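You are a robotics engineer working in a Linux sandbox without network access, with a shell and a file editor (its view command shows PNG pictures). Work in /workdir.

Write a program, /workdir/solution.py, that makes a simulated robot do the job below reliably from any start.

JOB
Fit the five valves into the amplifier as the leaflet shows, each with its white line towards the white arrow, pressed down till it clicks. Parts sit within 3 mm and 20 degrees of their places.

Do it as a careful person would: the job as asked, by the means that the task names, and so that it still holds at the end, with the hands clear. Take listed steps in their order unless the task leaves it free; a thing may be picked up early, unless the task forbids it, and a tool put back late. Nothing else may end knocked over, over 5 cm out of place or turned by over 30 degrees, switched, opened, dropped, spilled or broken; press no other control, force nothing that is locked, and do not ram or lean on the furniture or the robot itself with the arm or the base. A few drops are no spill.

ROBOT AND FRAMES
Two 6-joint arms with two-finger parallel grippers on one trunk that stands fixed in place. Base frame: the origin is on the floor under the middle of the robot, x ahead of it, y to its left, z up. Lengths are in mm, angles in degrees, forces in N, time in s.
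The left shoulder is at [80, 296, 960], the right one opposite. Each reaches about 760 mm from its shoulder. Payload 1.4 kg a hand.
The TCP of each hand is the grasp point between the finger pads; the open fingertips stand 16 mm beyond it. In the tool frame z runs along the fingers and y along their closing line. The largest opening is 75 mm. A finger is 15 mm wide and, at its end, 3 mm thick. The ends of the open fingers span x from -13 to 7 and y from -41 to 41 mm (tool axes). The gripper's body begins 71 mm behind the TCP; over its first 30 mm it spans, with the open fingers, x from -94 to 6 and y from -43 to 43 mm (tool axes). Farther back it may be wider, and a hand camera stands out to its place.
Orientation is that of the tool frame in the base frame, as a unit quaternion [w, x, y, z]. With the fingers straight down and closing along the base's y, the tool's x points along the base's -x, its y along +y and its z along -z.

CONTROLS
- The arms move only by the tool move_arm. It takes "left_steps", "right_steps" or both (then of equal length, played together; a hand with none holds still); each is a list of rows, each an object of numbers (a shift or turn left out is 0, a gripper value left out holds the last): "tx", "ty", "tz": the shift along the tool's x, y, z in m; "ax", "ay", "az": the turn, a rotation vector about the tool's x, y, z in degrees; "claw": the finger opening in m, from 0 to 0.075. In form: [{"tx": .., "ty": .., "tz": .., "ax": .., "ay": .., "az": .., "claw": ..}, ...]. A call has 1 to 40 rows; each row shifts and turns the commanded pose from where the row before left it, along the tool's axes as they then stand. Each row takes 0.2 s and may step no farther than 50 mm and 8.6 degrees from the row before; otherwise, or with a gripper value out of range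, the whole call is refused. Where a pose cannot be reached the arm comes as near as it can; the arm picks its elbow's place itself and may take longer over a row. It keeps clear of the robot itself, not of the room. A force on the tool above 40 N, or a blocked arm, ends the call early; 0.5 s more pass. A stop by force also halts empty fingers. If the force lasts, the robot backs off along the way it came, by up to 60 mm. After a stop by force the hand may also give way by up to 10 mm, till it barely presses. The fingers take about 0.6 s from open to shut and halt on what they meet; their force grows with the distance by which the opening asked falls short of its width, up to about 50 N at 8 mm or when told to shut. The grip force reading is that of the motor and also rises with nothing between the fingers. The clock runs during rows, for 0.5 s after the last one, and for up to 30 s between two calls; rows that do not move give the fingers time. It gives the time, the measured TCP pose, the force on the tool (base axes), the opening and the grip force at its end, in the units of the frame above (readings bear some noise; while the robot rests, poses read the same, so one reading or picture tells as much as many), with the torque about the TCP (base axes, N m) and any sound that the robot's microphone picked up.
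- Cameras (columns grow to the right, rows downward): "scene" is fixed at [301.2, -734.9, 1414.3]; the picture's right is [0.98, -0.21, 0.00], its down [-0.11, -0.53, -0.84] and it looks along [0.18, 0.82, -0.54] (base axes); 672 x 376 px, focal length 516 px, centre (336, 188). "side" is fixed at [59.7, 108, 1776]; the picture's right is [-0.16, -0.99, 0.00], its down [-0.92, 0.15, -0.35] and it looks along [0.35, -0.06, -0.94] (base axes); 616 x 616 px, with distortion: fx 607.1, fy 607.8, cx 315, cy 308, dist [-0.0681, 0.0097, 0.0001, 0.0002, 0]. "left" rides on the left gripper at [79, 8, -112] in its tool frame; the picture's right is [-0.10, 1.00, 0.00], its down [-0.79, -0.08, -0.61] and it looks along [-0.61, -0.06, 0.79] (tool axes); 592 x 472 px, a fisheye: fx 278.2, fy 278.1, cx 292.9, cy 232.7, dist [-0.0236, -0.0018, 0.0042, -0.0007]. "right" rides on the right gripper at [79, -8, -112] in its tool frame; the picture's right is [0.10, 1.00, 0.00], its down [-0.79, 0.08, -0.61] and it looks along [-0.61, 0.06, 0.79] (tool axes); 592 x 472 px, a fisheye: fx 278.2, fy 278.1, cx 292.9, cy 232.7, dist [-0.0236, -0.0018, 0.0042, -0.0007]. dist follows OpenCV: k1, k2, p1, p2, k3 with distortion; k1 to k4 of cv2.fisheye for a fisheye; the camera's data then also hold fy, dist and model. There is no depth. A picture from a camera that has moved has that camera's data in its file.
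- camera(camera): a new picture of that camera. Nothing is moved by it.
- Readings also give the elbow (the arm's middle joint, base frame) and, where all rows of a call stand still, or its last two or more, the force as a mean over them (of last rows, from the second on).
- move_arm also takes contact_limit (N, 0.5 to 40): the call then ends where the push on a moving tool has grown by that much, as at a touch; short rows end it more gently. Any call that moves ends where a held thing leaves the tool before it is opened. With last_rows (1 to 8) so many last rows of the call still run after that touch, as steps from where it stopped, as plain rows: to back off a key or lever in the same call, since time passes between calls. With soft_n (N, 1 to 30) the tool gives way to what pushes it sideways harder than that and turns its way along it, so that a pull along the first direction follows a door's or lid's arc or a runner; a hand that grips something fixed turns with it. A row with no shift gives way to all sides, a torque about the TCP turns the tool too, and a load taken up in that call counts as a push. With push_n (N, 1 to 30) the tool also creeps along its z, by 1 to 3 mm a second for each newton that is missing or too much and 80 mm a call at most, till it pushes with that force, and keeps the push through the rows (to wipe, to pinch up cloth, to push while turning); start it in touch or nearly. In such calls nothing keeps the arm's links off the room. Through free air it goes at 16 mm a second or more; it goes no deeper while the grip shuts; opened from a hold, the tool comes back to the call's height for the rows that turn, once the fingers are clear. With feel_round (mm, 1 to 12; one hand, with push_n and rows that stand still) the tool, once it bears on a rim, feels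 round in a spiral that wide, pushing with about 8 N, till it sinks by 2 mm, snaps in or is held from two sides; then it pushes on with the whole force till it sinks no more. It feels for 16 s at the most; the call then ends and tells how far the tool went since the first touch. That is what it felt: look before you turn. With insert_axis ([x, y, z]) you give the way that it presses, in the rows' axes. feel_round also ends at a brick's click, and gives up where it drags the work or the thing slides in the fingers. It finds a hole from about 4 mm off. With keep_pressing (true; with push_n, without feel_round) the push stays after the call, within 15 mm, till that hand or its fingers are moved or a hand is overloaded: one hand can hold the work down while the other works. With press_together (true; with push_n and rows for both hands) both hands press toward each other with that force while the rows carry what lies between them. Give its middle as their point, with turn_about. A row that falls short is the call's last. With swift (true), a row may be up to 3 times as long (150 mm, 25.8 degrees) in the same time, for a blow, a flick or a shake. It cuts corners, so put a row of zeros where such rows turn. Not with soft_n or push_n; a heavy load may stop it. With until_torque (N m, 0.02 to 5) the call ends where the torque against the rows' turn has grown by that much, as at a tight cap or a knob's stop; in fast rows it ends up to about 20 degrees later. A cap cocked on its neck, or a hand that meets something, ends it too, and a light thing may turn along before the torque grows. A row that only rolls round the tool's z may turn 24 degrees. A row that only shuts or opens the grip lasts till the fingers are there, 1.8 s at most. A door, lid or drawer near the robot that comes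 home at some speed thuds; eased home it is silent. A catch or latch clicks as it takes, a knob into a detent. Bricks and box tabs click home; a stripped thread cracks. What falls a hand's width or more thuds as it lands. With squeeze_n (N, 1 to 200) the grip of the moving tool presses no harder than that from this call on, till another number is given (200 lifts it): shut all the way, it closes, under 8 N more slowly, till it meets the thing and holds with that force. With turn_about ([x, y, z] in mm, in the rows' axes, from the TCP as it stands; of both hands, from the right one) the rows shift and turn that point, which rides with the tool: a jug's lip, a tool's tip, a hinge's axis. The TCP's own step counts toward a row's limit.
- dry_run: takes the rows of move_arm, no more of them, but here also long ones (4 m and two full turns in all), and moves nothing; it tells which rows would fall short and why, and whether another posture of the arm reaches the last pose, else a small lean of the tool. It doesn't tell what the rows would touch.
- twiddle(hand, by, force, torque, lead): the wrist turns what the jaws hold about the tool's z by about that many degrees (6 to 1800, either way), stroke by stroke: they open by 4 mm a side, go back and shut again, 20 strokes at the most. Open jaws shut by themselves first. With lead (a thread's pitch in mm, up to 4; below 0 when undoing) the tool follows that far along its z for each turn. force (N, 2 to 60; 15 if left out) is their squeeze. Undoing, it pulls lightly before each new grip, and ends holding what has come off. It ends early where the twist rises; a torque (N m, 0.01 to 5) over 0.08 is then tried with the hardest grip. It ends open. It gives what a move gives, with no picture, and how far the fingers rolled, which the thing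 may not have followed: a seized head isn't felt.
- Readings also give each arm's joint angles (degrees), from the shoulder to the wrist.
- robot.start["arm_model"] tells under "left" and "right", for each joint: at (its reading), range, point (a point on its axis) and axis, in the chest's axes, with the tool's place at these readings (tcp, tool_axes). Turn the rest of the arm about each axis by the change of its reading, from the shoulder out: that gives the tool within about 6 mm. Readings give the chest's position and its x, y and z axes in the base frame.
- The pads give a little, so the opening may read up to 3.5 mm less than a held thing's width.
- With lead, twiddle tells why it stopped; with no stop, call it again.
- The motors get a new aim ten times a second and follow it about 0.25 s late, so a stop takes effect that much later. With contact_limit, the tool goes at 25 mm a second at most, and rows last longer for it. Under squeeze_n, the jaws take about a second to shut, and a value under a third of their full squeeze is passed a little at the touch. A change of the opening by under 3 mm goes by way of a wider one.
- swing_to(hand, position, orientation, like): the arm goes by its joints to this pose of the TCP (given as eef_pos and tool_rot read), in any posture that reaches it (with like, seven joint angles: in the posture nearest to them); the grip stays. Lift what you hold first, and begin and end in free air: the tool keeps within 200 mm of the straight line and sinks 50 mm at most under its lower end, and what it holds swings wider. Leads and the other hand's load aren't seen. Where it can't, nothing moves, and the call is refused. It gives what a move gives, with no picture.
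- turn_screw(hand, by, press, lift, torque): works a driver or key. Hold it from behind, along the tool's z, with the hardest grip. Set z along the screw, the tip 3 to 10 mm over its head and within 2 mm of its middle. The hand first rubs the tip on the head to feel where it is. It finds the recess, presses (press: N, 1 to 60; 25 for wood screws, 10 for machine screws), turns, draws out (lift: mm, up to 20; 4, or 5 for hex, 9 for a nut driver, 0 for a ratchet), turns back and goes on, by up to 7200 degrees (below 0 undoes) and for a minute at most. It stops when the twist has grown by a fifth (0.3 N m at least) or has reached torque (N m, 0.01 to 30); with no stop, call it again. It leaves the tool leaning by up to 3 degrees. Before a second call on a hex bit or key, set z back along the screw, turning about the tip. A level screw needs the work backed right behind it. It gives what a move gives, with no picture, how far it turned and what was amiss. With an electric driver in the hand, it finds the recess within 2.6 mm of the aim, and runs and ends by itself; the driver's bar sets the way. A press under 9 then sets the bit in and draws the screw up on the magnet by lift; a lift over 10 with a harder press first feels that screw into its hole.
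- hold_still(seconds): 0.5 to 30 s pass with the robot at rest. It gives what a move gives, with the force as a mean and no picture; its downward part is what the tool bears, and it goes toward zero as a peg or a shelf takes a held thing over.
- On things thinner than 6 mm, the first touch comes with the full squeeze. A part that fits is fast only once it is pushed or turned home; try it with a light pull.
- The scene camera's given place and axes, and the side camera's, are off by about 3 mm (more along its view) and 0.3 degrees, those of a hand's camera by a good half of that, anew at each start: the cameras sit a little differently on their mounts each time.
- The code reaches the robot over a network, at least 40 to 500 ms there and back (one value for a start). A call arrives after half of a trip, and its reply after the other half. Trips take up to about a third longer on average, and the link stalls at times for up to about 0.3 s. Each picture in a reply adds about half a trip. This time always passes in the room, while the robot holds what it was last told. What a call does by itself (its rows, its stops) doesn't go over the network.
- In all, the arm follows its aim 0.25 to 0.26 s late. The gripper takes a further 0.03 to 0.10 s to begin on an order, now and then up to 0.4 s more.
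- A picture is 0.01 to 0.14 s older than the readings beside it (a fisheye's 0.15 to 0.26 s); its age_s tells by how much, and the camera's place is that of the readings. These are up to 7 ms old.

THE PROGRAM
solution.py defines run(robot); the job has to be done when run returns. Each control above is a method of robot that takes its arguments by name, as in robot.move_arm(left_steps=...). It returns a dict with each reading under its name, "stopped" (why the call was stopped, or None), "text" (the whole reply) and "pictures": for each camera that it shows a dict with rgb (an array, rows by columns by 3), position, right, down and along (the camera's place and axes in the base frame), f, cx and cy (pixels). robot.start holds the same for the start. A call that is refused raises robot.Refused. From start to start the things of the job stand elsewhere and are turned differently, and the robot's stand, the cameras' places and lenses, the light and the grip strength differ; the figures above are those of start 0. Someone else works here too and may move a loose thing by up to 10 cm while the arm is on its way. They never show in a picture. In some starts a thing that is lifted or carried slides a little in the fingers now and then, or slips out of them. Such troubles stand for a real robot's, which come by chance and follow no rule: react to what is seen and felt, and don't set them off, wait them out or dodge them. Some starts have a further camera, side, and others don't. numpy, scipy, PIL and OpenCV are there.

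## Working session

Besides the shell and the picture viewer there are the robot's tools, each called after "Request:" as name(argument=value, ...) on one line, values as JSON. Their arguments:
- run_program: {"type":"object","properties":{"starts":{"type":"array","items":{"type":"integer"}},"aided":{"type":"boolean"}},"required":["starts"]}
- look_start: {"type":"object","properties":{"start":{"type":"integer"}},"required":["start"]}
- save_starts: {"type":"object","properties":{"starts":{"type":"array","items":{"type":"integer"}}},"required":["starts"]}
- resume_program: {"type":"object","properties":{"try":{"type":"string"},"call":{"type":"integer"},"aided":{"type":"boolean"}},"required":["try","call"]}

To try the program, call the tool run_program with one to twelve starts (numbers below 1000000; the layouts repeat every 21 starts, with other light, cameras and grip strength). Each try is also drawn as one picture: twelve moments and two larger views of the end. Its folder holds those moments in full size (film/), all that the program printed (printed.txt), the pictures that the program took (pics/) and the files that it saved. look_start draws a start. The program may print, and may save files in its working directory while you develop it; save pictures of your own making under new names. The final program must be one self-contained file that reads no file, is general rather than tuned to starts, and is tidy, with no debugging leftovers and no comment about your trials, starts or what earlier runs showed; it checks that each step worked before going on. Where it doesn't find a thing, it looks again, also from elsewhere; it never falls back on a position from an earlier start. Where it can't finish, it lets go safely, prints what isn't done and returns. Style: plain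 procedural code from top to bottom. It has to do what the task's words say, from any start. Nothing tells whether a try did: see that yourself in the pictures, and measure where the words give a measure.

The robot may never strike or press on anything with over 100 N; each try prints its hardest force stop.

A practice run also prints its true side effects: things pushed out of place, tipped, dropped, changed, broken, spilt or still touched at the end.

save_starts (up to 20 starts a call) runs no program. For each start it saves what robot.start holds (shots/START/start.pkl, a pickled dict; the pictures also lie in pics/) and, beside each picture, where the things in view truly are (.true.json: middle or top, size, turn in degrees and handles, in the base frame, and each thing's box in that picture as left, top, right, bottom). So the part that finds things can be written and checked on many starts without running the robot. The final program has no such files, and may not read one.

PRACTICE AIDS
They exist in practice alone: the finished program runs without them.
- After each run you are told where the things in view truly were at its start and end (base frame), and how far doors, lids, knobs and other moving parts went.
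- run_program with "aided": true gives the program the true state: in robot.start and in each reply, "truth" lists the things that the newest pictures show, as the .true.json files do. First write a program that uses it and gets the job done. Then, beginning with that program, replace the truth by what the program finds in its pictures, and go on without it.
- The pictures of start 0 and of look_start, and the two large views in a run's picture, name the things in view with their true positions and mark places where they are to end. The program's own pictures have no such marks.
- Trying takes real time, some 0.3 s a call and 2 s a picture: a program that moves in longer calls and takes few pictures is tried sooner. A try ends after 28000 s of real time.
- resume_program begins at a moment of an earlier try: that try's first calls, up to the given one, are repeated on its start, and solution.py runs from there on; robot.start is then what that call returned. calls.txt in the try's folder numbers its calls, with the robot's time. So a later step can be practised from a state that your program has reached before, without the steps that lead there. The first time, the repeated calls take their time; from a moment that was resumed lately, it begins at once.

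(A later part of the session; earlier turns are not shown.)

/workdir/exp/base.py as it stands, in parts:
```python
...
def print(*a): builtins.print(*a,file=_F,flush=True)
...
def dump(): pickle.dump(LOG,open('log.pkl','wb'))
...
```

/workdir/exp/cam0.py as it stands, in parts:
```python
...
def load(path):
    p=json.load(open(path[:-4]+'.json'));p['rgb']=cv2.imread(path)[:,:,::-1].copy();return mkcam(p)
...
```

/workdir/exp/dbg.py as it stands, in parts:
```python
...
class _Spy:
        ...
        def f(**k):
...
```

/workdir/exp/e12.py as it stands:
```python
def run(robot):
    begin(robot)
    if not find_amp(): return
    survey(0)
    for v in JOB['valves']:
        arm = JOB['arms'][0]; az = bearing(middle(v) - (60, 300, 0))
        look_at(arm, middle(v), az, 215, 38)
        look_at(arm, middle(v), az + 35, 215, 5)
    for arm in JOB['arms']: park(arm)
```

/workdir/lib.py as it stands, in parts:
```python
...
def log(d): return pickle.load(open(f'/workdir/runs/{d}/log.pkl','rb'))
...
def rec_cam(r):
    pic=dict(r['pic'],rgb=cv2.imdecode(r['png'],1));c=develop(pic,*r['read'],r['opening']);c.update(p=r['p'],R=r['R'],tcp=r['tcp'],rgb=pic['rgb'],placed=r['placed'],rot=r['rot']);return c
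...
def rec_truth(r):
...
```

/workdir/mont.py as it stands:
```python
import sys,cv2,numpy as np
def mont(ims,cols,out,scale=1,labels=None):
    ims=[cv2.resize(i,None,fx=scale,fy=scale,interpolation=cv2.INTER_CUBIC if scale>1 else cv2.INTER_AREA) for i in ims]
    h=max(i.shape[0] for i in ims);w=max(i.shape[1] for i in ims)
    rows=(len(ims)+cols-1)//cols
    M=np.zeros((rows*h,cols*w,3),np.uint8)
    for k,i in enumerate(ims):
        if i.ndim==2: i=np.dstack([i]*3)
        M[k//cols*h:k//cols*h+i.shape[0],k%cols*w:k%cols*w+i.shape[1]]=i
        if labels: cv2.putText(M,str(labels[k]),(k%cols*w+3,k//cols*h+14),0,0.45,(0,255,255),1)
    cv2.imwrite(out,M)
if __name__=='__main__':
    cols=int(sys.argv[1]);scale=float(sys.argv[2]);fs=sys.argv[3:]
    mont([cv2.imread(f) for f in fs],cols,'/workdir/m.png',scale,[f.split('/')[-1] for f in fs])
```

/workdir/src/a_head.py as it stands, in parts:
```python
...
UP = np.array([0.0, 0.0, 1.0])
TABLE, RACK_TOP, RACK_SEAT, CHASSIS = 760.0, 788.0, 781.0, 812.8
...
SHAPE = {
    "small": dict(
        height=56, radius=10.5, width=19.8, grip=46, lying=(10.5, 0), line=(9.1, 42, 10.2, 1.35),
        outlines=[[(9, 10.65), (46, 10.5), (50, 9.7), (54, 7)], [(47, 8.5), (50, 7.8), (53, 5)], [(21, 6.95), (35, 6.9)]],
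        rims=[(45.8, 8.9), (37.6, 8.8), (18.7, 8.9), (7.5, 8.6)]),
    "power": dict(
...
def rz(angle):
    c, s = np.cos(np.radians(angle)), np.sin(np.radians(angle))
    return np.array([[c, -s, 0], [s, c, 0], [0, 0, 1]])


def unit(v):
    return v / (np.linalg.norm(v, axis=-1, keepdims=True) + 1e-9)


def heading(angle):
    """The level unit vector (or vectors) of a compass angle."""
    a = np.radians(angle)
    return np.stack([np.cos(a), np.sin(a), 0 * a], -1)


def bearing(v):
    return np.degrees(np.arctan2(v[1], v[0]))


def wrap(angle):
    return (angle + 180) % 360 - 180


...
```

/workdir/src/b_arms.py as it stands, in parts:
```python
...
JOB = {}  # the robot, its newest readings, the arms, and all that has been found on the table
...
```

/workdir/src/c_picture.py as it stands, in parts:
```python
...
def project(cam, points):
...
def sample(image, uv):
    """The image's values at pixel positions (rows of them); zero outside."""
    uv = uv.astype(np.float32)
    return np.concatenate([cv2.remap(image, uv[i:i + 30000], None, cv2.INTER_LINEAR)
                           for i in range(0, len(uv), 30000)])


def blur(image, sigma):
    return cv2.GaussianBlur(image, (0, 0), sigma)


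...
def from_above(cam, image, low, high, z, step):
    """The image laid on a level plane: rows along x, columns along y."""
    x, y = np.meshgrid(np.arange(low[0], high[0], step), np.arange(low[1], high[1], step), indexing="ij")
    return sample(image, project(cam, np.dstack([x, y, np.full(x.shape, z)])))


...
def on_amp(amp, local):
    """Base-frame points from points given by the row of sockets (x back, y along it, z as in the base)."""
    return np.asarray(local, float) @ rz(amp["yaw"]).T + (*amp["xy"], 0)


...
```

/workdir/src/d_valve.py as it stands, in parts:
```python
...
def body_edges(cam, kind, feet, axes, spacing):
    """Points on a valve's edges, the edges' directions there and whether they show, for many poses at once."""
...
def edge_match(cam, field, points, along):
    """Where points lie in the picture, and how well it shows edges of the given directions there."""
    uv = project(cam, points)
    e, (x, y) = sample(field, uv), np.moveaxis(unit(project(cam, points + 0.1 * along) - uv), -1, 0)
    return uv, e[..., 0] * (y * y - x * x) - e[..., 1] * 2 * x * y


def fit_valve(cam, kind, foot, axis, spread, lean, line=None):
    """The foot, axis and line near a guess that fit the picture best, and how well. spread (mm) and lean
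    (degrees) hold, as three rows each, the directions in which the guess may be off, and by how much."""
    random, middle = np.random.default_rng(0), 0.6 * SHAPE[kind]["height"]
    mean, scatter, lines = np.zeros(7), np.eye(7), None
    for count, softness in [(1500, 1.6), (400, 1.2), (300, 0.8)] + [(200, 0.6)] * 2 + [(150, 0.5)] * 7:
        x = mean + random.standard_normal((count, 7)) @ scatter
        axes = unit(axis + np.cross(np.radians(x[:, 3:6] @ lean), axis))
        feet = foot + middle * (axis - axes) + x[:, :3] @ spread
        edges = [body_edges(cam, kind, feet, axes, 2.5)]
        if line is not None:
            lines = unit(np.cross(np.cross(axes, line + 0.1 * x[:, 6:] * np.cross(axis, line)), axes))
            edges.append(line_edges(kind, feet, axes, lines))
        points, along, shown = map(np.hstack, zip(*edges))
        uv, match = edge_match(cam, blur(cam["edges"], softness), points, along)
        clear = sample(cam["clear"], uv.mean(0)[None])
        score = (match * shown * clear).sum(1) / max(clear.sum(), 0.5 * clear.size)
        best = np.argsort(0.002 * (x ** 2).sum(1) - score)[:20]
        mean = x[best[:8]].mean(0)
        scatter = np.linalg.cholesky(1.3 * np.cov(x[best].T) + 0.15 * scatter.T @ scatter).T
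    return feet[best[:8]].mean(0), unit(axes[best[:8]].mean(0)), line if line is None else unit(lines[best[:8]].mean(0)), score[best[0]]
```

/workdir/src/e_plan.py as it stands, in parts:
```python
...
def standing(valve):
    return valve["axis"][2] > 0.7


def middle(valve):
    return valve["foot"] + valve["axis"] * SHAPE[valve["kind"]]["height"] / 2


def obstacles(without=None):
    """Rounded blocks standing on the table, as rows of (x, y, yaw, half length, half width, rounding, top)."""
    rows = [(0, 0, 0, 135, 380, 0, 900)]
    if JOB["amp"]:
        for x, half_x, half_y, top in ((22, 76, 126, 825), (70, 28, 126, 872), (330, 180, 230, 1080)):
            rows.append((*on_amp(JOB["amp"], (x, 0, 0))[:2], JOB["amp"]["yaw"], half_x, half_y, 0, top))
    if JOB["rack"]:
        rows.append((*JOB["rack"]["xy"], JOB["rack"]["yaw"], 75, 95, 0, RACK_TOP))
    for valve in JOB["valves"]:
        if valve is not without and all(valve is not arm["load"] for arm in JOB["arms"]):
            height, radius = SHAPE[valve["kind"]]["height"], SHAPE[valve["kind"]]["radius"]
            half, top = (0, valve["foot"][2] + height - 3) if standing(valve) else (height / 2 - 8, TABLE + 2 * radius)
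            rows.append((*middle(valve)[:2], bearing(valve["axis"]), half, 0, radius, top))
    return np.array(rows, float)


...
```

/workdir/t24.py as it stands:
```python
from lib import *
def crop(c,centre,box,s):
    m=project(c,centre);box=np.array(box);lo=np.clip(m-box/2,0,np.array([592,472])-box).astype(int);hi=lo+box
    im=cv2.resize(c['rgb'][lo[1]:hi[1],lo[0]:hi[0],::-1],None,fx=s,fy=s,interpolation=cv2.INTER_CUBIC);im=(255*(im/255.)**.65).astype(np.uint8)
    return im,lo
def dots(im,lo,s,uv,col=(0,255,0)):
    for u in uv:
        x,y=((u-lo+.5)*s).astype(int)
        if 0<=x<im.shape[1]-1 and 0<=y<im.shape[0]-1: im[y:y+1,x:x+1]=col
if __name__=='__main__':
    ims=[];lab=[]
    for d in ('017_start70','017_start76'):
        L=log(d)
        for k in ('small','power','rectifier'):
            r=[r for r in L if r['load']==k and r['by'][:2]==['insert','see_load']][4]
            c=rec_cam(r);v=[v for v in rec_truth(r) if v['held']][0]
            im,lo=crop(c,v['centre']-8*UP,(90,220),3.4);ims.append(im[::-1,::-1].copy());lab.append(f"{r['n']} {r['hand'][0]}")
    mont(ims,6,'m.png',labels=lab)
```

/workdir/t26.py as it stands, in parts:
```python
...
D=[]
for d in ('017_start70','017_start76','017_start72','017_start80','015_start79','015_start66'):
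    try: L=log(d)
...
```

Request:
run_program(starts=[84,89,90,94,98], aided=true)

```text
start 84: the program ran to its end; ended at 157 s after 73 calls; force stops 0; side effects: none; picture: runs/019_start84/film.png
truly, at the start (base frame, mm): small preamp valve middle [401.0, 137.0, 809.0], turned -61.0 degrees; small preamp valve middle [394.0, 247.0, 809.0], turned -116.0 degrees; brown based power valve middle [315.0, 124.0, 803.0], turned 92.0 degrees; brown based power valve middle [598.0, 198.0, 776.0], turned 101.0 degrees; tall rectifier valve middle [344.0, 37.0, 814.0], turned 103.0 degrees; valve rack middle [443.0, 198.0, 774.0], turned -86.0 degrees; valve amplifier middle [550.0, -150.0, 815.0], turned -90.0 degrees; memory stick middle [595.0, 335.0, 764.0], turned 70.0 degrees
truly, at the end (base frame, mm): small preamp valve middle [401.0, 137.0, 809.0], turned -61.0 degrees; small preamp valve middle [394.0, 247.0, 809.0], turned -116.0 degrees; brown based power valve middle [315.0, 124.0, 803.0], turned 92.0 degrees; brown based power valve middle [598.0, 198.0, 776.0], turned 101.0 degrees; tall rectifier valve middle [344.0, 37.0, 814.0], turned 103.0 degrees; computer mouse middle [147.0, 593.0, 783.0], turned 8.0 degrees; echo pedal footswitch middle [594.0, -485.0, 806.0], slid to -0.0 (shut 0.0, open 2.0); drive pedal footswitch middle [594.0, -365.0, 806.0], slid to -0.0 (shut 0.0, open 2.0); valve rack middle [443.0, 198.0, 774.0], turned -86.0 degrees; memory stick middle [595.0, 335.0, 764.0], turned 70.0 degrees; echo pedal middle [630.0, -485.0, 778.0], turned -90.0 degrees; drive pedal middle [630.0, -365.0, 778.0], turned -90.0 degrees; echo time knob middle [666.0, -468.0, 803.0], turned to 135.0 degrees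 (shut 0.0, open 270.0); echo mix knob middle [666.0, -502.0, 803.0], turned to 135.0 degrees (shut 0.0, open 270.0); drive tone knob middle [666.0, -382.0, 803.0], turned to 135.0 degrees (shut 0.0, open 270.0); drive gain knob middle [666.0, -348.0, 803.0], turned to 135.0 degrees (shut 0.0, open 270.0)
truly, parts that move: mouse button slides from 0 (shut) to 1 (open) mm: -0 at the start, -0 to -0 on the way, -0 at the end; scroll wheel turns from 0 (shut) to 360 (open) degrees: 0 at the start, 0 to 0 on the way, 0 at the end; drive pedal footswitch slides from 0 (shut) to 2 (open) mm: -0 at the start, -0 to -0 on the way, -0 at the end; drive gain knob turns from 0 (shut) to 270 (open) degrees: 135 at the start, 135 to 135 on the way, 135 at the end; drive tone knob turns from 0 (shut) to 270 (open) degrees: 135 at the start, 135 to 135 on the way, 135 at the end; echo pedal footswitch slides from 0 (shut) to 2 (open) mm: -0 at the start, -0 to -0 on the way, -0 at the end; echo time knob turns from 0 (shut) to 270 (open) degrees: 135 at the start, 135 to 135 on the way, 135 at the end; echo mix knob turns from 0 (shut) to 270 (open) degrees: 135 at the start, 135 to 135 on the way, 135 at the end

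start 89: the program ran to its end; ended at 165 s after 73 calls; force stops 0; side effects: none; picture: runs/019_start89/film.png
truly, at the start (base frame, mm): small preamp valve middle [399.0, 86.0, 809.0], turned -61.0 degrees; small preamp valve middle [392.0, 196.0, 809.0], turned -116.0 degrees; brown based power valve middle [359.0, 27.0, 803.0], turned -116.0 degrees; brown based power valve middle [558.0, 258.0, 804.0], turned -85.0 degrees; tall rectifier valve middle [575.0, 225.0, 780.0], turned 110.0 degrees; valve rack middle [441.0, 147.0, 774.0], turned -86.0 degrees; valve amplifier middle [550.0, -150.0, 815.0], turned -90.0 degrees; memory stick middle [595.0, 335.0, 764.0], turned 70.0 degrees
truly, at the end (base frame, mm): small preamp valve middle [399.0, 86.0, 809.0], turned -61.0 degrees; small preamp valve middle [392.0, 196.0, 809.0], turned -116.0 degrees; brown based power valve middle [359.0, 27.0, 803.0], turned -116.0 degrees; brown based power valve middle [558.0, 258.0, 804.0], turned -85.0 degrees; tall rectifier valve middle [575.0, 225.0, 780.0], turned 110.0 degrees; echo pedal footswitch middle [594.0, -485.0, 806.0], slid to -0.0 (shut 0.0, open 2.0); computer mouse middle [147.0, 593.0, 783.0], turned 8.0 degrees; drive pedal footswitch middle [594.0, -365.0, 806.0], slid to -0.0 (shut 0.0, open 2.0); memory stick middle [595.0, 335.0, 764.0], turned 70.0 degrees; echo pedal middle [630.0, -485.0, 778.0], turned -90.0 degrees; valve rack middle [441.0, 147.0, 774.0], turned -86.0 degrees; drive pedal middle [630.0, -365.0, 778.0], turned -90.0 degrees; echo time knob middle [666.0, -468.0, 803.0], turned to 135.0 degrees (shut 0.0, open 270.0); echo mix knob middle [666.0, -502.0, 803.0], turned to 135.0 degrees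 (shut 0.0, open 270.0); drive tone knob middle [666.0, -382.0, 803.0], turned to 135.0 degrees (shut 0.0, open 270.0); drive gain knob middle [666.0, -348.0, 803.0], turned to 135.0 degrees (shut 0.0, open 270.0)
truly, parts that move: mouse button slides from 0 (shut) to 1 (open) mm: -0 at the start, -0 to -0 on the way, -0 at the end; scroll wheel turns from 0 (shut) to 360 (open) degrees: 0 at the start, 0 to 0 on the way, 0 at the end; drive pedal footswitch slides from 0 (shut) to 2 (open) mm: -0 at the start, -0 to -0 on the way, -0 at the end; drive gain knob turns from 0 (shut) to 270 (open) degrees: 135 at the start, 135 to 135 on the way, 135 at the end; drive tone knob turns from 0 (shut) to 270 (open) degrees: 135 at the start, 135 to 135 on the way, 135 at the end; echo pedal footswitch slides from 0 (shut) to 2 (open) mm: -0 at the start, -0 to -0 on the way, -0 at the end; echo time knob turns from 0 (shut) to 270 (open) degrees: 135 at the start, 135 to 135 on the way, 135 at the end; echo mix knob turns from 0 (shut) to 270 (open) degrees: 135 at the start, 135 to 135 on the way, 135 at the end

start 90: the program ran to its end; ended at 173 s after 73 calls; force stops 0; side effects: none; picture: runs/019_start90/film.png
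truly, at the start (base frame, mm): small preamp valve middle [398.0, 205.0, 809.0], turned -69.0 degrees; small preamp valve middle [405.0, 315.0, 809.0], turned -124.0 degrees; brown based power valve middle [447.0, 374.0, 803.0], turned -111.0 degrees; brown based power valve middle [434.0, 82.0, 776.0], turned 178.0 degrees; tall rectifier valve middle [553.0, 310.0, 814.0], turned -152.0 degrees; drive pedal footswitch middle [644.0, -265.0, 806.0], slid to -0.0 (shut 0.0, open 2.0); echo pedal footswitch middle [644.0, -385.0, 806.0], slid to -0.0 (shut 0.0, open 2.0); valve rack middle [446.0, 260.0, 774.0], turned -94.0 degrees; drive pedal middle [680.0, -265.0, 778.0], turned -90.0 degrees; echo pedal middle [680.0, -385.0, 778.0], turned -90.0 degrees; drive tone knob middle [716.0, -282.0, 803.0], turned to 135.0 degrees (shut 0.0, open 270.0); drive gain knob middle [716.0, -248.0, 803.0], turned to 135.0 degrees (shut 0.0, open 270.0); echo time knob middle [716.0, -368.0, 803.0], turned to 135.0 degrees (shut 0.0, open 270.0); echo mix knob middle [716.0, -402.0, 803.0], turned to 135.0 degrees (shut 0.0, open 270.0); valve amplifier middle [600.0, -50.0, 815.0], turned -90.0 degrees; patch lead plug middle [749.0, -281.0, 778.0], turned -90.0 degrees
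truly, at the end (base frame, mm): small preamp valve middle [398.0, 205.0, 809.0], turned -69.0 degrees; small preamp valve middle [405.0, 315.0, 809.0], turned -124.0 degrees; brown based power valve middle [447.0, 374.0, 803.0], turned -111.0 degrees; brown based power valve middle [434.0, 82.0, 776.0], turned 178.0 degrees; tall rectifier valve middle [553.0, 310.0, 814.0], turned -152.0 degrees; valve rack middle [446.0, 260.0, 774.0], turned -94.0 degrees; computer mouse middle [197.0, 693.0, 783.0], turned 8.0 degrees; echo pedal footswitch middle [644.0, -385.0, 806.0], slid to -0.0 (shut 0.0, open 2.0); memory stick middle [645.0, 435.0, 764.0], turned 70.0 degrees; drive pedal footswitch middle [644.0, -265.0, 806.0], slid to -0.0 (shut 0.0, open 2.0); echo pedal middle [680.0, -385.0, 778.0], turned -90.0 degrees; echo mix knob middle [716.0, -402.0, 803.0], turned to 135.0 degrees (shut 0.0, open 270.0)
truly, parts that move: drive pedal footswitch slides from 0 (shut) to 2 (open) mm: -0 at the start, -0 to -0 on the way, -0 at the end; echo pedal footswitch slides from 0 (shut) to 2 (open) mm: -0 at the start, -0 to -0 on the way, -0 at the end; drive tone knob turns from 0 (shut) to 270 (open) degrees: 135 at the start, 135 to 135 on the way, 135 at the end; drive gain knob turns from 0 (shut) to 270 (open) degrees: 135 at the start, 135 to 135 on the way, 135 at the end; echo time knob turns from 0 (shut) to 270 (open) degrees: 135 at the start, 135 to 135 on the way, 135 at the end; echo mix knob turns from 0 (shut) to 270 (open) degrees: 135 at the start, 135 to 135 on the way, 135 at the end; mouse button slides from 0 (shut) to 1 (open) mm: -0 at the start, -0 to -0 on the way, -0 at the end; scroll wheel turns from 0 (shut) to 360 (open) degrees: 0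 at the start, 0 to 0 on the way, 0 at the end

start 94: the program ran to its end; ended at 154 s after 70 calls; force stops 0; side effects: none; picture: runs/019_start94/film.png
truly, at the start (base frame, mm): small preamp valve middle [487.0, 109.0, 809.0], turned -65.0 degrees; small preamp valve middle [488.0, 219.0, 809.0], turned -120.0 degrees; brown based power valve middle [517.0, 303.0, 803.0], turned 164.0 degrees; brown based power valve middle [412.0, 213.0, 803.0], turned -167.0 degrees; tall rectifier valve middle [651.0, 217.0, 814.0], turned -40.0 degrees; valve rack middle [532.0, 167.0, 774.0], turned -90.0 degrees; computer mouse middle [247.0, 593.0, 783.0], turned 8.0 degrees; mouse button middle [235.0, 616.0, 794.0], slid to -0.0 (shut 0.0, open 1.0); forward arrow key middle [115.0, 564.0, 769.0], slid to -0.0 (shut 0.0, open 2.0); down arrow key middle [97.0, 563.0, 769.0], slid to -0.0 (shut 0.0, open 2.0); scroll wheel middle [247.0, 629.0, 786.0], turned to 0.0 degrees (shut 0.0, open 360.0); back arrow key middle [79.0, 561.0, 769.0], slid to -0.0 (shut 0.0, open 2.0); second shift key middle [107.0, 582.0, 770.0], slid to -0.0 (shut 0.0, open 2.0)
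truly, at the end (base frame, mm): small preamp valve middle [487.0, 109.0, 809.0], turned -65.0 degrees; small preamp valve middle [488.0, 219.0, 809.0], turned -120.0 degrees; brown based power valve middle [517.0, 303.0, 803.0], turned 164.0 degrees; brown based power valve middle [412.0, 213.0, 803.0], turned -167.0 degrees; tall rectifier valve middle [651.0, 217.0, 814.0], turned -40.0 degrees; computer mouse middle [247.0, 593.0, 783.0], turned 8.0 degrees; mouse button middle [235.0, 616.0, 794.0], slid to -0.0 (shut 0.0, open 1.0); forward arrow key middle [115.0, 564.0, 769.0], slid to -0.0 (shut 0.0, open 2.0); second shift key middle [107.0, 582.0, 770.0], slid to -0.0 (shut 0.0, open 2.0); down arrow key middle [97.0, 563.0, 769.0], slid to -0.0 (shut 0.0, open 2.0); enter key middle [101.0, 600.0, 772.0], slid to -0.0 (shut 0.0, open 2.0); back arrow key middle [79.0, 561.0, 769.0], slid to -0.0 (shut 0.0, open 2.0); hash key middle [106.0, 618.0, 773.0], slid to -0.0 (shut 0.0, open 2.0); up arrow key middle [82.0, 580.0, 770.0], slid to -0.0 (shut 0.0, open 2.0); menu key middle [60.0, 560.0, 769.0], slid to -0.0 (shut 0.0, open 2.0); backspace key middle [100.0, 636.0, 774.0], slid to -0.0 (shut 0.0, open 2.0)
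truly, parts that move: mouse button slides from 0 (shut) to 1 (open) mm: -0 at the start, -0 to -0 on the way, -0 at the end; forward arrow key slides from 0 (shut) to 2 (open) mm: -0 at the start, -0 to -0 on the way, -0 at the end; down arrow key slides from 0 (shut) to 2 (open) mm: -0 at the start, -0 to -0 on the way, -0 at the end; scroll wheel turns from 0 (shut) to 360 (open) degrees: 0 at the start, 0 to 0 on the way, 0 at the end; back arrow key slides from 0 (shut) to 2 (open) mm: -0 at the start, -0 to -0 on the way, -0 at the end; second shift key slides from 0 (shut) to 2 (open) mm: -0 at the start, -0 to -0 on the way, -0 at the end; enter key slides from 0 (shut) to 2 (open) mm: -0 at the start, -0 to -0 on the way, -0 at the end; hash key slides from 0 (shut) to 2 (open) mm: -0 at the start, -0 to -0 on the way, -0 at the end

start 98: the program ran to its end; ended at 156 s after 73 calls; force stops 0; side effects: none; picture: runs/019_start98/film.png
truly, at the start (base frame, mm): small preamp valve middle [363.0, 175.0, 809.0], turned -73.0 degrees; small preamp valve middle [378.0, 284.0, 809.0], turned -128.0 degrees; brown based power valve middle [387.0, 348.0, 803.0], turned -78.0 degrees; brown based power valve middle [479.0, 376.0, 803.0], turned 103.0 degrees; tall rectifier valve middle [558.0, 268.0, 814.0], turned -149.0 degrees; drive pedal footswitch middle [594.0, -315.0, 806.0], slid to -0.0 (shut 0.0, open 2.0); drive pedal middle [630.0, -315.0, 778.0], turned -90.0 degrees; mouse button middle [135.0, 666.0, 794.0], slid to -0.0 (shut 0.0, open 1.0); computer mouse middle [147.0, 643.0, 783.0], turned 8.0 degrees; scroll wheel middle [147.0, 679.0, 786.0], turned to 0.0 degrees (shut 0.0, open 360.0); valve amplifier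 middle [550.0, -100.0, 815.0], turned -90.0 degrees; drive gain knob middle [666.0, -298.0, 803.0], turned to 135.0 degrees (shut 0.0, open 270.0); drive tone knob middle [666.0, -332.0, 803.0], turned to 135.0 degrees (shut 0.0, open 270.0); echo pedal middle [630.0, -435.0, 778.0], turned -90.0 degrees; forward arrow key middle [15.0, 614.0, 769.0], slid to -0.0 (shut 0.0, open 2.0); echo time knob middle [666.0, -418.0, 803.0], turned to 135.0 degrees (shut 0.0, open 270.0)
truly, at the end (base frame, mm): small preamp valve middle [363.0, 175.0, 809.0], turned -73.0 degrees; small preamp valve middle [378.0, 284.0, 809.0], turned -128.0 degrees; brown based power valve middle [387.0, 348.0, 803.0], turned -78.0 degrees; brown based power valve middle [479.0, 376.0, 803.0], turned 103.0 degrees; tall rectifier valve middle [558.0, 268.0, 814.0], turned -149.0 degrees; valve rack middle [415.0, 227.0, 774.0], turned -98.0 degrees; echo pedal footswitch middle [594.0, -435.0, 806.0], slid to -0.0 (shut 0.0, open 2.0); memory stick middle [595.0, 385.0, 764.0], turned 70.0 degrees; drive pedal footswitch middle [594.0, -315.0, 806.0], slid to -0.0 (shut 0.0, open 2.0); computer mouse middle [147.0, 643.0, 783.0], turned 8.0 degrees; echo pedal middle [630.0, -435.0, 778.0], turned -90.0 degrees; echo mix knob middle [666.0, -452.0, 803.0], turned to 135.0 degrees (shut 0.0, open 270.0); echo time knob middle [666.0, -418.0, 803.0], turned to 135.0 degrees (shut 0.0, open 270.0); drive pedal middle [630.0, -315.0, 778.0], turned -90.0 degrees; drive tone knob middle [666.0, -332.0, 803.0], turned to 135.0 degrees (shut 0.0, open 270.0); guitar pick middle [680.0, 449.0, 760.0], turned 0.0 degrees
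truly, parts that move: drive pedal footswitch slides from 0 (shut) to 2 (open) mm: -0 at the start, -0 to -0 on the way, -0 at the end; mouse button slides from 0 (shut) to 1 (open) mm: -0 at the start, -0 to -0 on the way, -0 at the end; scroll wheel turns from 0 (shut) to 360 (open) degrees: 0 at the start, 0 to 0 on the way, 0 at the end; drive gain knob turns from 0 (shut) to 270 (open) degrees: 135 at the start, 135 to 135 on the way, 135 at the end; drive tone knob turns from 0 (shut) to 270 (open) degrees: 135 at the start, 135 to 135 on the way, 135 at the end; forward arrow key slides from 0 (shut) to 2 (open) mm: -0 at the start, -0 to -0 on the way, -0 at the end; echo time knob turns from 0 (shut) to 270 (open) degrees: 135 at the start, 135 to 135 on the way, 135 at the end; echo mix knob turns from 0 (shut) to 270 (open) degrees: 135 at the start, 135 to 135 on the way, 135 at the end
```

```bash
cd /workdir
python3 - <<'E'
from lib import *
ims=[];lab=[]
for d in ('019_start84','019_start89'):
    for r in log(d):
        if 'survey_pictures' in r['by']:
            ims.append(cv2.imdecode(r['png'],1)[::-1,::-1,::-1].copy()[:380,40:552]);lab.append(f"{d[-2:]} {r['n']} {r['hand']} {r['placed']}")
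mont(ims[:5]+ims[5:6],3,'m.png',labels=lab)
E
```

```text
(no output)
```

View /workdir/m.png

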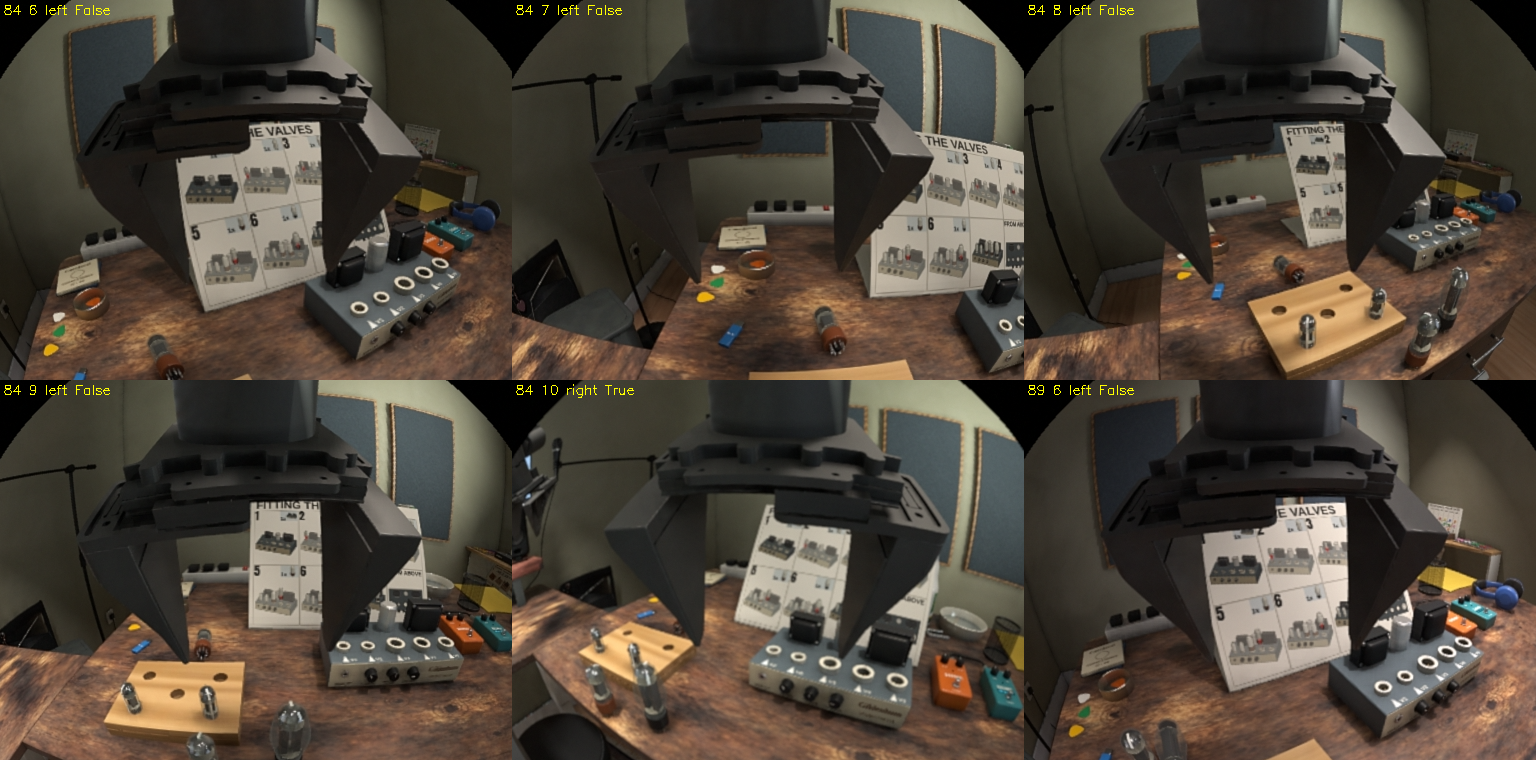

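```bash
cd /workdir; python3 - <<'E'
s=open('src/d_valve.py').read()
s=s.replace('''def fit_valve(cam, kind, foot, axis, spread, lean, line=None):''','''def fit_valve(cam, kind, foot, axis, spread, lean, line=None, effort=1.0):''')
s=s.replace('''        x = mean + random.standard_normal((count, 7)) @ scatter''','''        x = mean + random.standard_normal((int(effort * count), 7)) @ scatter''')
s+='''

def resting_pose(kind, places, axes):
    """The feet of valves that stand or lie with their middles over places."""
    floor, lift = floor_at(places), SHAPE[kind]["lying"][0]
    upright = np.where(floor == RACK_TOP, RACK_SEAT, floor) + SHAPE[kind]["height"] / 2
    return np.c_[places, np.where(axes[..., 2] > 0.7, upright, floor + lift)] - axes * SHAPE[kind]["height"] / 2


def fit_resting(cam, kind, foot, axis, spread, effort=1.0):
    """Fit a valve that stands or lies still; the camera's height may be a little off."""
    ray = unit(foot + axis * SHAPE[kind]["height"] / 2 - cam["p"])
    lean = np.diag((0.7, 0.7, 0) if axis[2] > 0.7 else (0.7, 0.7, min(6, spread + 1)))
    foot, axis, _, score = fit_valve(cam, kind, foot, axis, np.array([(spread, 0, 0), (0, spread, 0), 3 * ray]), lean, None, effort)
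    return dict(kind=kind, foot=foot, axis=axis, line=None, score=score, seated=False)


def spot_valves(cam, kind, places, count):
    """The likeliest poses, standing or lying, of a kind of valve at any of the places."""
    greyness = (blur(cam["warmth"], 12) - blur(cam["warmth"], 2.5) + 1) * cam["clear"]
    field, found = blur(cam["edges"], 1.6), []
    lying = unit(heading(np.arange(0, 360, 10)) + np.tan(np.radians(SHAPE[kind]["lying"][1])) * UP)
    for ways, budget in ((UP[None], 3000), (lying, 500)):
        middles = resting_pose(kind, places, ways[0]) + ways[0] * SHAPE[kind]["height"] / 2
        chosen = places[np.argsort(-sample(greyness, project(cam, middles)[:, None])[:, 0])[:budget]]
        scores = []
        for axis in ways:
            feet = resting_pose(kind, chosen, axis)
            points, along, shown = body_edges(cam, kind, feet, np.tile(axis, (len(feet), 1)), 6)
            scores.append((edge_match(cam, field, points, along)[1] * shown).mean(1))
        scores = np.array(scores)
        for _ in range(count):
            way, i = np.unravel_index(scores.argmax(), scores.shape)
            found.append((scores.max(), resting_pose(kind, chosen[i:i + 1], ways[way])[0], ways[way]))
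            scores[np.ix_(ways @ ways[way] > 0, np.linalg.norm(chosen - chosen[i], axis=1) < 20)] = -1
    found.sort(key=lambda f: -f[0])
    return [fit_resting(cam, kind, foot, axis, 2.5, effort=0.35) for _, foot, axis in found[:count + 1]]


def spot_rack(cams):
    """Search pictures for the rack: a board of light wood."""
    low, high = np.array([200.0, -450.0]), (850, 650)
    plans = np.array([[from_above(cam, image, low, high, RACK_TOP, 4) for image in
                       (cam["clear"], cam["light"] + 3 * np.minimum(cam["warmth"], 0.3))] for cam in cams])
    plan = (plans[:, 0] * plans[:, 1]).sum(0) / (plans[:, 0].sum(0) + 1e-6)
    plan = np.where(plans[:, 0].sum(0) > 0.5, plan, np.median(plan[plan > 0])).astype(np.float32)
    (x, y), best = np.mgrid[-140:141:4, -140:141:4], (0.2, None)
    for yaw in range(-90, 90, 2):
        c, s, _ = heading(yaw)
        out = np.maximum(np.abs(c * x + s * y) - 75, np.abs(c * y - s * x) - 95)
        inner, outer = (out < 0) & (out > -25), (out > 0) & (out < 20)
        match = cv2.filter2D(plan, -1, inner / inner.sum() - outer / outer.sum())
        if match.max() > best[0]:
            best = (match.max(), dict(xy=low + 4 * np.array(np.unravel_index(match.argmax(), match.shape)), yaw=yaw, q=match.max()))
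    return best[1]
'''
open('src/d_valve.py','w').write(s)
s=open('src/e_plan.py').read()
s=s.replace('''def obstacles(without=None):''','''def floor_at(places):
    """The height of what a valve would rest on at places: the table, the rack or the chassis."""
    floor = np.full(len(places), TABLE)
    for thing, centre, half, top in ((JOB["rack"], (0, 0), (75, 95), RACK_TOP), (JOB["amp"], (22, 0), (62, 125), CHASSIS)):
        if thing:
            floor[np.all(np.abs((places - thing["xy"]) @ rz(thing["yaw"])[:2, :2] - centre) < half, 1)] = top
    return floor


def obstacles(without=None):''')
open('src/e_plan.py','w').write(s)
E
cat > t31.py <<'E'
from lib import *
from multiprocessing import Pool
RUNS=['019_start84','019_start89','019_start90','019_start94','019_start98','017_start70','017_start76','017_start80']
def truths(L):
    T=[];rack=None
    for r in L:
        if r['trueamp'] is None or 'survey_pictures' not in r['by']: continue
        for v in rec_truth(r):
            if all(np.linalg.norm(v['centre']-w['centre'])>15 for w in T): T.append(v)
        for t in r['truth']:
            if t['name']=='valve rack': rack=(on_amp(r['amp'],np.array(t['centre'])-(*r['trueamp'],0)),t['yaw']+90+r['amp']['yaw'])
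    return T,rack
def one(d):
    L=log(d);R=[r for r in L if 'survey_pictures' in r['by']];cams=[rec_cam(r) for r in R];T,rack=truths(L);JOB.update(amp=R[-1]['amp'],rack=None)
    t=time.time();JOB['rack']=spot_rack(cams);out=f"{d} rack {JOB['rack']} true {rack}\n";H=[]
    for r,c in zip(R,cams):
        P=np.mgrid[-250:200:4,-200:620:4].reshape(2,-1).T;P=P[(P[:,0]<-70)|(P[:,1]>135)];P=on_amp(JOB['amp'],np.c_[P,0*P[:,0]])[:,:2]
        P=P[np.linalg.norm(np.c_[P,np.full(len(P),790)]-c['p'],axis=1)<480]
        for k in SHAPE: H+=[dict(v,view=r['n']) for v in spot_valves(c,k,P,3)]
    return d,out+f'{time.time()-t:.0f}s',H,T
if __name__=='__main__':
    with Pool(2) as p: O=p.map(one,RUNS)
    pickle.dump(O,open('t31.pkl','wb'))
    for d,out,H,T in O:
        print(out);used=set()
        for v in T:
            m=[i for i,h in enumerate(H) if h['kind']==v['kind'] and np.linalg.norm(middle(h)-v['centre'])<30 and h['axis']@v['axis']>.9];used|=set(m)
            print('  ',v['kind'][:2],'L' if v['tilt']>45 else 's',' '.join(f"{H[i]['view']}:{H[i]['score']:.2f}/{np.linalg.norm(middle(H[i])-v['centre']):.0f}" for i in m))
        print('   false',' '.join(f"{h['view']}{h['kind'][0]}{'s' if standing(h) else 'L'}:{h['score']:.2f}/{min(np.linalg.norm(middle(h)-v['centre']) for v in T):.0f}" for h in sorted([h for i,h in enumerate(H) if i not in used],key=lambda h:-h['score'])[:6]))
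E
OMP_NUM_THREADS=1 python3 t31.py
```

```text
019_start84 rack {'xy': array([428., 202.]), 'yaw': 4, 'q': np.float32(0.7027282)} true (array([430.6, 201. , 774. ]), np.float64(4.89004382970127))
16s
   sm s 7:0.49/4 8:0.50/8 9:0.45/1
   sm s 8:0.42/7 9:0.55/2
   po s 8:0.50/7 9:0.54/2 10:0.52/6
   po L 6:0.56/5 7:0.55/7 7:0.35/13
   re s 8:0.37/8 9:0.57/4 10:0.50/4
   false 8sL:0.52/140 8sL:0.46/142 7sL:0.43/137 9sL:0.42/17 9sL:0.40/27 10rs:0.38/13
019_start89 rack {'xy': array([428., 150.]), 'yaw': 4, 'q': np.float32(0.7625717)} true (array([430.3, 151.2, 774. ]), np.float64(4.7714551407696035))
16s
   sm s 6:0.43/3 7:0.49/1 8:0.43/4 9:0.44/3 10:0.30/10
   sm s 8:0.44/2 9:0.59/1
   po s 6:0.39/6 8:0.42/4 8:0.25/13 9:0.38/3 10:0.51/3
   po s 6:0.49/4 7:0.41/4 8:0.35/9
   re L 6:0.52/5 7:0.44/4
   false 9sL:0.50/22 8sL:0.47/87 9sL:0.45/24 7sL:0.42/89 10sL:0.38/36 6sL:0.37/36
019_start90 rack {'xy': array([440., 258.]), 'yaw': -4, 'q': np.float32(0.64586556)} true (array([444.3, 256.4, 774. ]), np.float64(-4.403105064865831))
16s
   sm s 8:0.47/7 9:0.43/5 10:0.45/3
   sm s 8:0.42/7 9:0.57/5
   po s 7:0.40/6 8:0.44/8 9:0.40/3 9:0.32/25
   po L 6:0.23/25 10:0.31/20 10:0.31/16
   re s 6:0.59/6 7:0.62/8 7:0.57/19 8:0.40/12
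   false 8sL:0.53/151 8sL:0.46/151 6pL:0.45/6 7sL:0.44/156 10sL:0.44/31 10pL:0.43/3
019_start94 rack {'xy': array([532., 154.]), 'yaw': -2, 'q': np.float32(0.65612406)} true (array([548.6, 157.6, 774. ]), np.float64(-2.9244517436831363))
16s
   sm s 6:0.37/11 7:0.51/14 8:0.49/19 10:0.43/2
   sm s 8:0.44/20 9:0.56/14
   po s 7:0.58/17 8:0.48/23 9:0.56/14
   po s 8:0.48/19 9:0.58/13
   re s 6:0.49/15 7:0.43/20
   false 8sL:0.51/121 8sL:0.47/122 9sL:0.45/14 7sL:0.41/123 10sL:0.40/33 9sL:0.39/14
019_start98 rack {'xy': array([404., 230.]), 'yaw': -6, 'q': np.float32(0.73612136)} true (array([404.5, 231.8, 774. ]), np.float64(-7.197789177431331))
16s
   sm s 8:0.51/4 9:0.47/1 10:0.47/5
   sm s 8:0.43/4 9:0.53/3
   po s 8:0.46/5 9:0.40/1 9:0.34/28
   po s 6:0.57/2 7:0.56/3 8:0.49/6 9:0.54/6
   re s 6:0.43/6 7:0.53/5 8:0.39/9
   false 7sL:0.45/115 9sL:0.42/15 6rs:0.42/9 9sL:0.41/15 10sL:0.41/24 7sL:0.40/114
017_start70 rack {'xy': array([428., 178.]), 'yaw': 0, 'q': np.float32(0.7984353)} true (array([435.3, 177.6, 774. ]), np.float64(-0.1103367152722009))
15s
   sm s 6:0.37/3 7:0.50/5 8:0.49/9 9:0.43/4 10:0.47/4
   sm s 8:0.45/9 9:0.55/5
   po s 8:0.47/6 9:0.47/5 10:0.45/3
   po s 7:0.31/5 8:0.48/10 9:0.49/4 9:0.24/21
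   re s 6:0.48/7 7:0.43/9
   false 8sL:0.51/146 8sL:0.48/147 9sL:0.43/21 7sL:0.43/147 9sL:0.39/17 7sL:0.37/148
017_start76 rack {'xy': array([404., 138.]), 'yaw': -4, 'q': np.float32(0.62098235)} true (array([400.6, 135.1, 774. ]), np.float64(-3.9248898353219173))
16s
   sm s 8:0.45/8 9:0.47/5 10:0.46/5
   sm s 8:0.42/7 9:0.56/6
   po s 6:0.51/2 7:0.52/5 8:0.52/8
   po s 6:0.58/1 7:0.56/5 8:0.51/11
   re s 6:0.57/3 7:0.51/7 9:0.40/3
   false 8sL:0.50/106 7sL:0.43/104 9sL:0.42/28 9sL:0.42/19 10sL:0.41/34 10sL:0.38/30
017_start80 rack {'xy': array([444., 226.]), 'yaw': -12, 'q': np.float32(0.7287304)} true (array([445.1, 224.4, 774. ]), np.float64(-11.04746006513795))
15s
   sm s 8:0.47/6 9:0.47/3
   sm s 7:0.43/3 8:0.46/5 9:0.49/4
   po s 6:0.44/5 7:0.44/6 8:0.34/15
   po s 6:0.41/5 7:0.44/6 9:0.42/3 9:0.41/30
   re s 6:0.60/5 7:0.55/8 8:0.42/15 9:0.38/4 10:0.51/2 10:0.29/22
   false 7sL:0.44/143 8sL:0.44/13 8sL:0.40/9 6pL:0.37/259 9sL:0.37/18 6ps:0.35/9
```

```bash
cd /workdir; cat > t32.py <<'E'
from t24 import *
O=pickle.load(open('t31.pkl','rb'));ims=[];lab=[];F={}
def feats(c,h):
    k=h['kind'];out=[];cast=np.median(c['warmth'][(c['free']==0)&(c['grey']>25)])
    tw=unit(np.cross(np.cross(h['axis'],c['p']-h['foot']),h['axis']));ac=np.cross(h['axis'],tw)
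    for (z0,z1,r) in {'small':((12,20,8),(22,50,7)),'power':((16,29,15.5),(42,80,10)),'rectifier':((16,30,15.5),(42,100,11))}[k]:
        P=np.array([[h['foot']+z*h['axis']+r*(np.cos(a)*tw+np.sin(a)*ac) for a in np.linspace(-.9,.9,7)] for z in np.linspace(z0,z1,6)]);uv=project(c,P)
        out+=[np.median(sample(c['warmth'],uv))-cast,np.median(sample(c['light'],uv))]
    return [out[0],out[2],out[1]-out[3],cast]
for d,out,H,T in O:
    L=log(d);C={}
    for h in H:
        c=C.setdefault(h['view'],None) or rec_cam(L[h['view']]);C[h['view']]=c
        ok=any(h['kind']==v['kind'] and np.linalg.norm(middle(h)-v['centre'])<22 and h['axis']@v['axis']>.9 for v in T)
        if h['score']>.38: F.setdefault((h['kind'],ok),[]).append(feats(c,h))
        if (d[-2:]=='90' and h['kind']=='power' and not standing(h) and h['score']>.3) or (not ok and h['score']>.44 and len(ims)<12):
            im,lo=crop(c,middle(h),(90,90),3);p,_,_=body_edges(c,h['kind'],h['foot'][None],h['axis'][None],2.5);dots(im,lo,3,project(c,p[0]));ims.append(im[::-1,::-1].copy());lab.append(f"{d[-2:]} {h['view']} {h['kind'][:2]} {h['score']:.2f} {bearing(h['axis']):.0f}")
np.set_printoptions(precision=2)
for k in sorted(F): print(k,len(F[k]),np.percentile(F[k],[0,10,50,90,100],axis=0).T.round(2).tolist())
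mont(ims[:12],6,'m.png',labels=lab)
E
python3 t32.py
```

```text
('power', False) 5 [[0.26, 0.29, 0.34, 0.44, 0.46], [-0.07, -0.06, -0.01, 0.03, 0.04], [-0.88, -0.55, 0.08, 0.15, 0.17], [-0.05, -0.01, 0.07, 0.12, 0.12]]
('power', True) 39 [[-0.07, 0.27, 0.38, 0.43, 0.45], [-0.05, -0.02, 0.01, 0.04, 0.05], [-4.79, -0.79, -0.49, -0.01, 0.47], [-0.04, 0.02, 0.07, 0.1, 0.12]]
('rectifier', False) 3 [[0.19, 0.23, 0.39, 0.4, 0.41], [-0.01, -0.01, 0.01, 0.03, 0.04], [-0.52, -0.51, -0.45, -0.35, -0.33], [0.05, 0.05, 0.05, 0.08, 0.08]]
('rectifier', True) 23 [[-0.06, 0.01, 0.1, 0.11, 0.17], [-0.07, -0.02, 0.0, 0.03, 0.05], [-1.39, -1.21, -1.05, -0.64, -0.54], [-0.01, 0.04, 0.07, 0.09, 0.13]]
('small', False) 46 [[-0.59, -0.51, -0.03, 0.05, 0.1], [-0.57, -0.53, -0.01, 0.07, 0.09], [-0.48, -0.27, 0.0, 0.25, 0.45], [-0.05, 0.01, 0.05, 0.1, 0.12]]
('small', True) 42 [[-0.01, 0.01, 0.05, 0.08, 0.1], [-0.01, 0.0, 0.04, 0.07, 0.1], [-0.15, -0.08, 0.04, 0.14, 0.26], [-0.05, 0.02, 0.07, 0.1, 0.12]]
```

View /workdir/m.png

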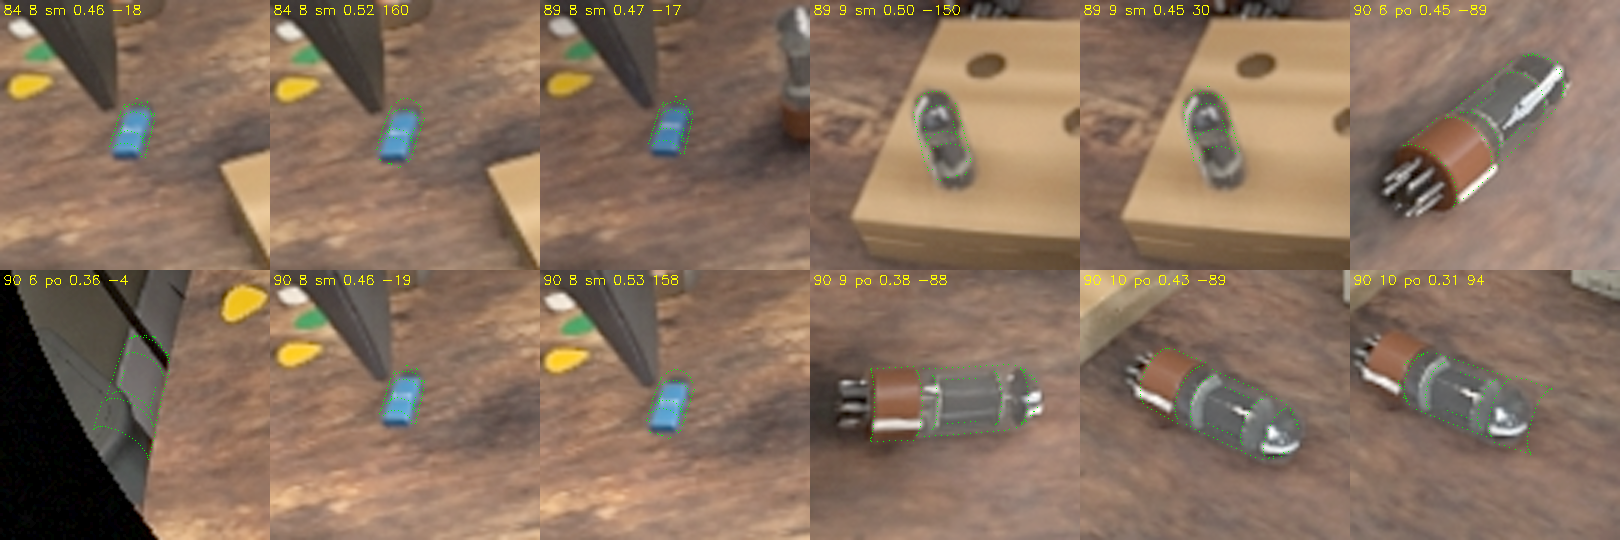

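```bash
cd /workdir; cat > t33.py <<'E'
# close looks: fit each standing valve, keep crops
from lib import *
from multiprocessing import Pool
RUNS=['019_start84','019_start89','019_start90','019_start94','019_start98','017_start70','017_start76','017_start80','017_start72','015_start79','015_start66']
def one(d):
    out=[];seen=set()
    for r in log(d):
        if r['trueamp'] is None or r['load'] or not ('look_at' in r['by'] or 'pick_up' in r['by']) or 'find_amp' in r['by'] or 'survey_pictures' in r['by']: continue
        c=None;JOB.update(amp=r['amp'],rack=r['rack'])
        for v in rec_truth(r):
            key=(tuple(v['centre'].round(-1)),tuple((r['p']/30).round()))
            if v['tilt']>3 or np.linalg.norm(v['centre']-r['p'])>270 or key in seen or v['foot'][2]>800: continue
            seen.add(key);c=c or rec_cam(r);uv=project(c,v['centre'])
            if sample(c['clear'],project(c,v['foot']+np.outer([10,50],UP))[None]).min()<1: continue
            P=v['centre'][:2]+np.mgrid[-30:30:2,-30:30:2].reshape(2,-1).T
            h=max([h for h in spot_valves(c,v['kind'],P,2) if standing(h)] or [None],key=lambda h:h and h['score'])
            if not h: continue
            h=fit_resting(c,v['kind'],h['foot'],h['axis'],1.5)
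            lo=np.clip(uv-130,0,None).astype(int);hi=(uv+130).astype(int);s=np.s_[lo[1]:hi[1],lo[0]:hi[0]]
            cc={k:c[k] for k in ('p','R','k','f','tcp','rot')};cc['c']=c['c']-lo
            for k in ('edges','light','warmth','clear','rgb'): cc[k]=np.ascontiguousarray(c[k][s])
            out.append(dict(h,line=v['line'],cam=cc,run=d,n=r['n'],err=middle(h)-v['centre']))
    return out
if __name__=='__main__':
    with Pool(2) as p: O=sum(p.map(one,RUNS),[])
    pickle.dump(O,open('t33.pkl','wb'))
    ims=[];lab=[]
    PROF={'small':[(30,10.5),(46,10.5),(50,9.7),(54,7),(56,2)],'power':[(62,14.3),(75,14.3),(82,11),(86,5.6),(87,1)],'rectifier':[(84,18.8),(94,16.4),(101,12.5),(106,7.5),(108,1)]}
    for k in SHAPE:
        V=[v for v in O if v['kind']==k];print(k,len(V),np.percentile([v['score'] for v in V],[0,5,10,25,50,90]).round(2).tolist())
        pr=np.array(PROF[k]);s=np.linspace(4,0,200);z,r=[np.interp(s,range(5),pr[:,i]) for i in (0,1)];y=np.arange(-8,8,.1)
        for lo,hi in ((0,50),(50,110),(110,181)):
            A=[]
            for v in V:
                if v['score']<.35 or not lo<=abs(wrap(bearing(v['line'])-bearing(v['cam']['p']-v['foot'])))<hi: continue
                P=v['foot']+z[:,None,None]*v['axis']+r[:,None,None]*v['line']+y[None,:,None]*np.cross(UP,v['line']);A.append(sample(v['cam']['light'],project(v['cam'],P)))
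            if not A: continue
            m=np.mean(A,0);m=np.clip((m-np.median(m))*200+110,0,255).astype(np.uint8);m=np.dstack([m]*3)
            for j in range(4): cv2.putText(m,'-%d'%pr[j,0],(0,int((4-j)*49.7)),0,.35,(0,255,0))
            ims.append(m);lab.append(f'{k[:2]} {lo} n{len(A)}')
    mont(ims,9,'m.png',labels=lab)
E
OMP_NUM_THREADS=1 python3 t33.py
```

```text
small 96 [0.16, 0.24, 0.33, 0.42, 0.48, 0.55]
power 92 [0.33, 0.38, 0.4, 0.48, 0.54, 0.6]
rectifier 38 [0.24, 0.3, 0.35, 0.48, 0.51, 0.6]
```

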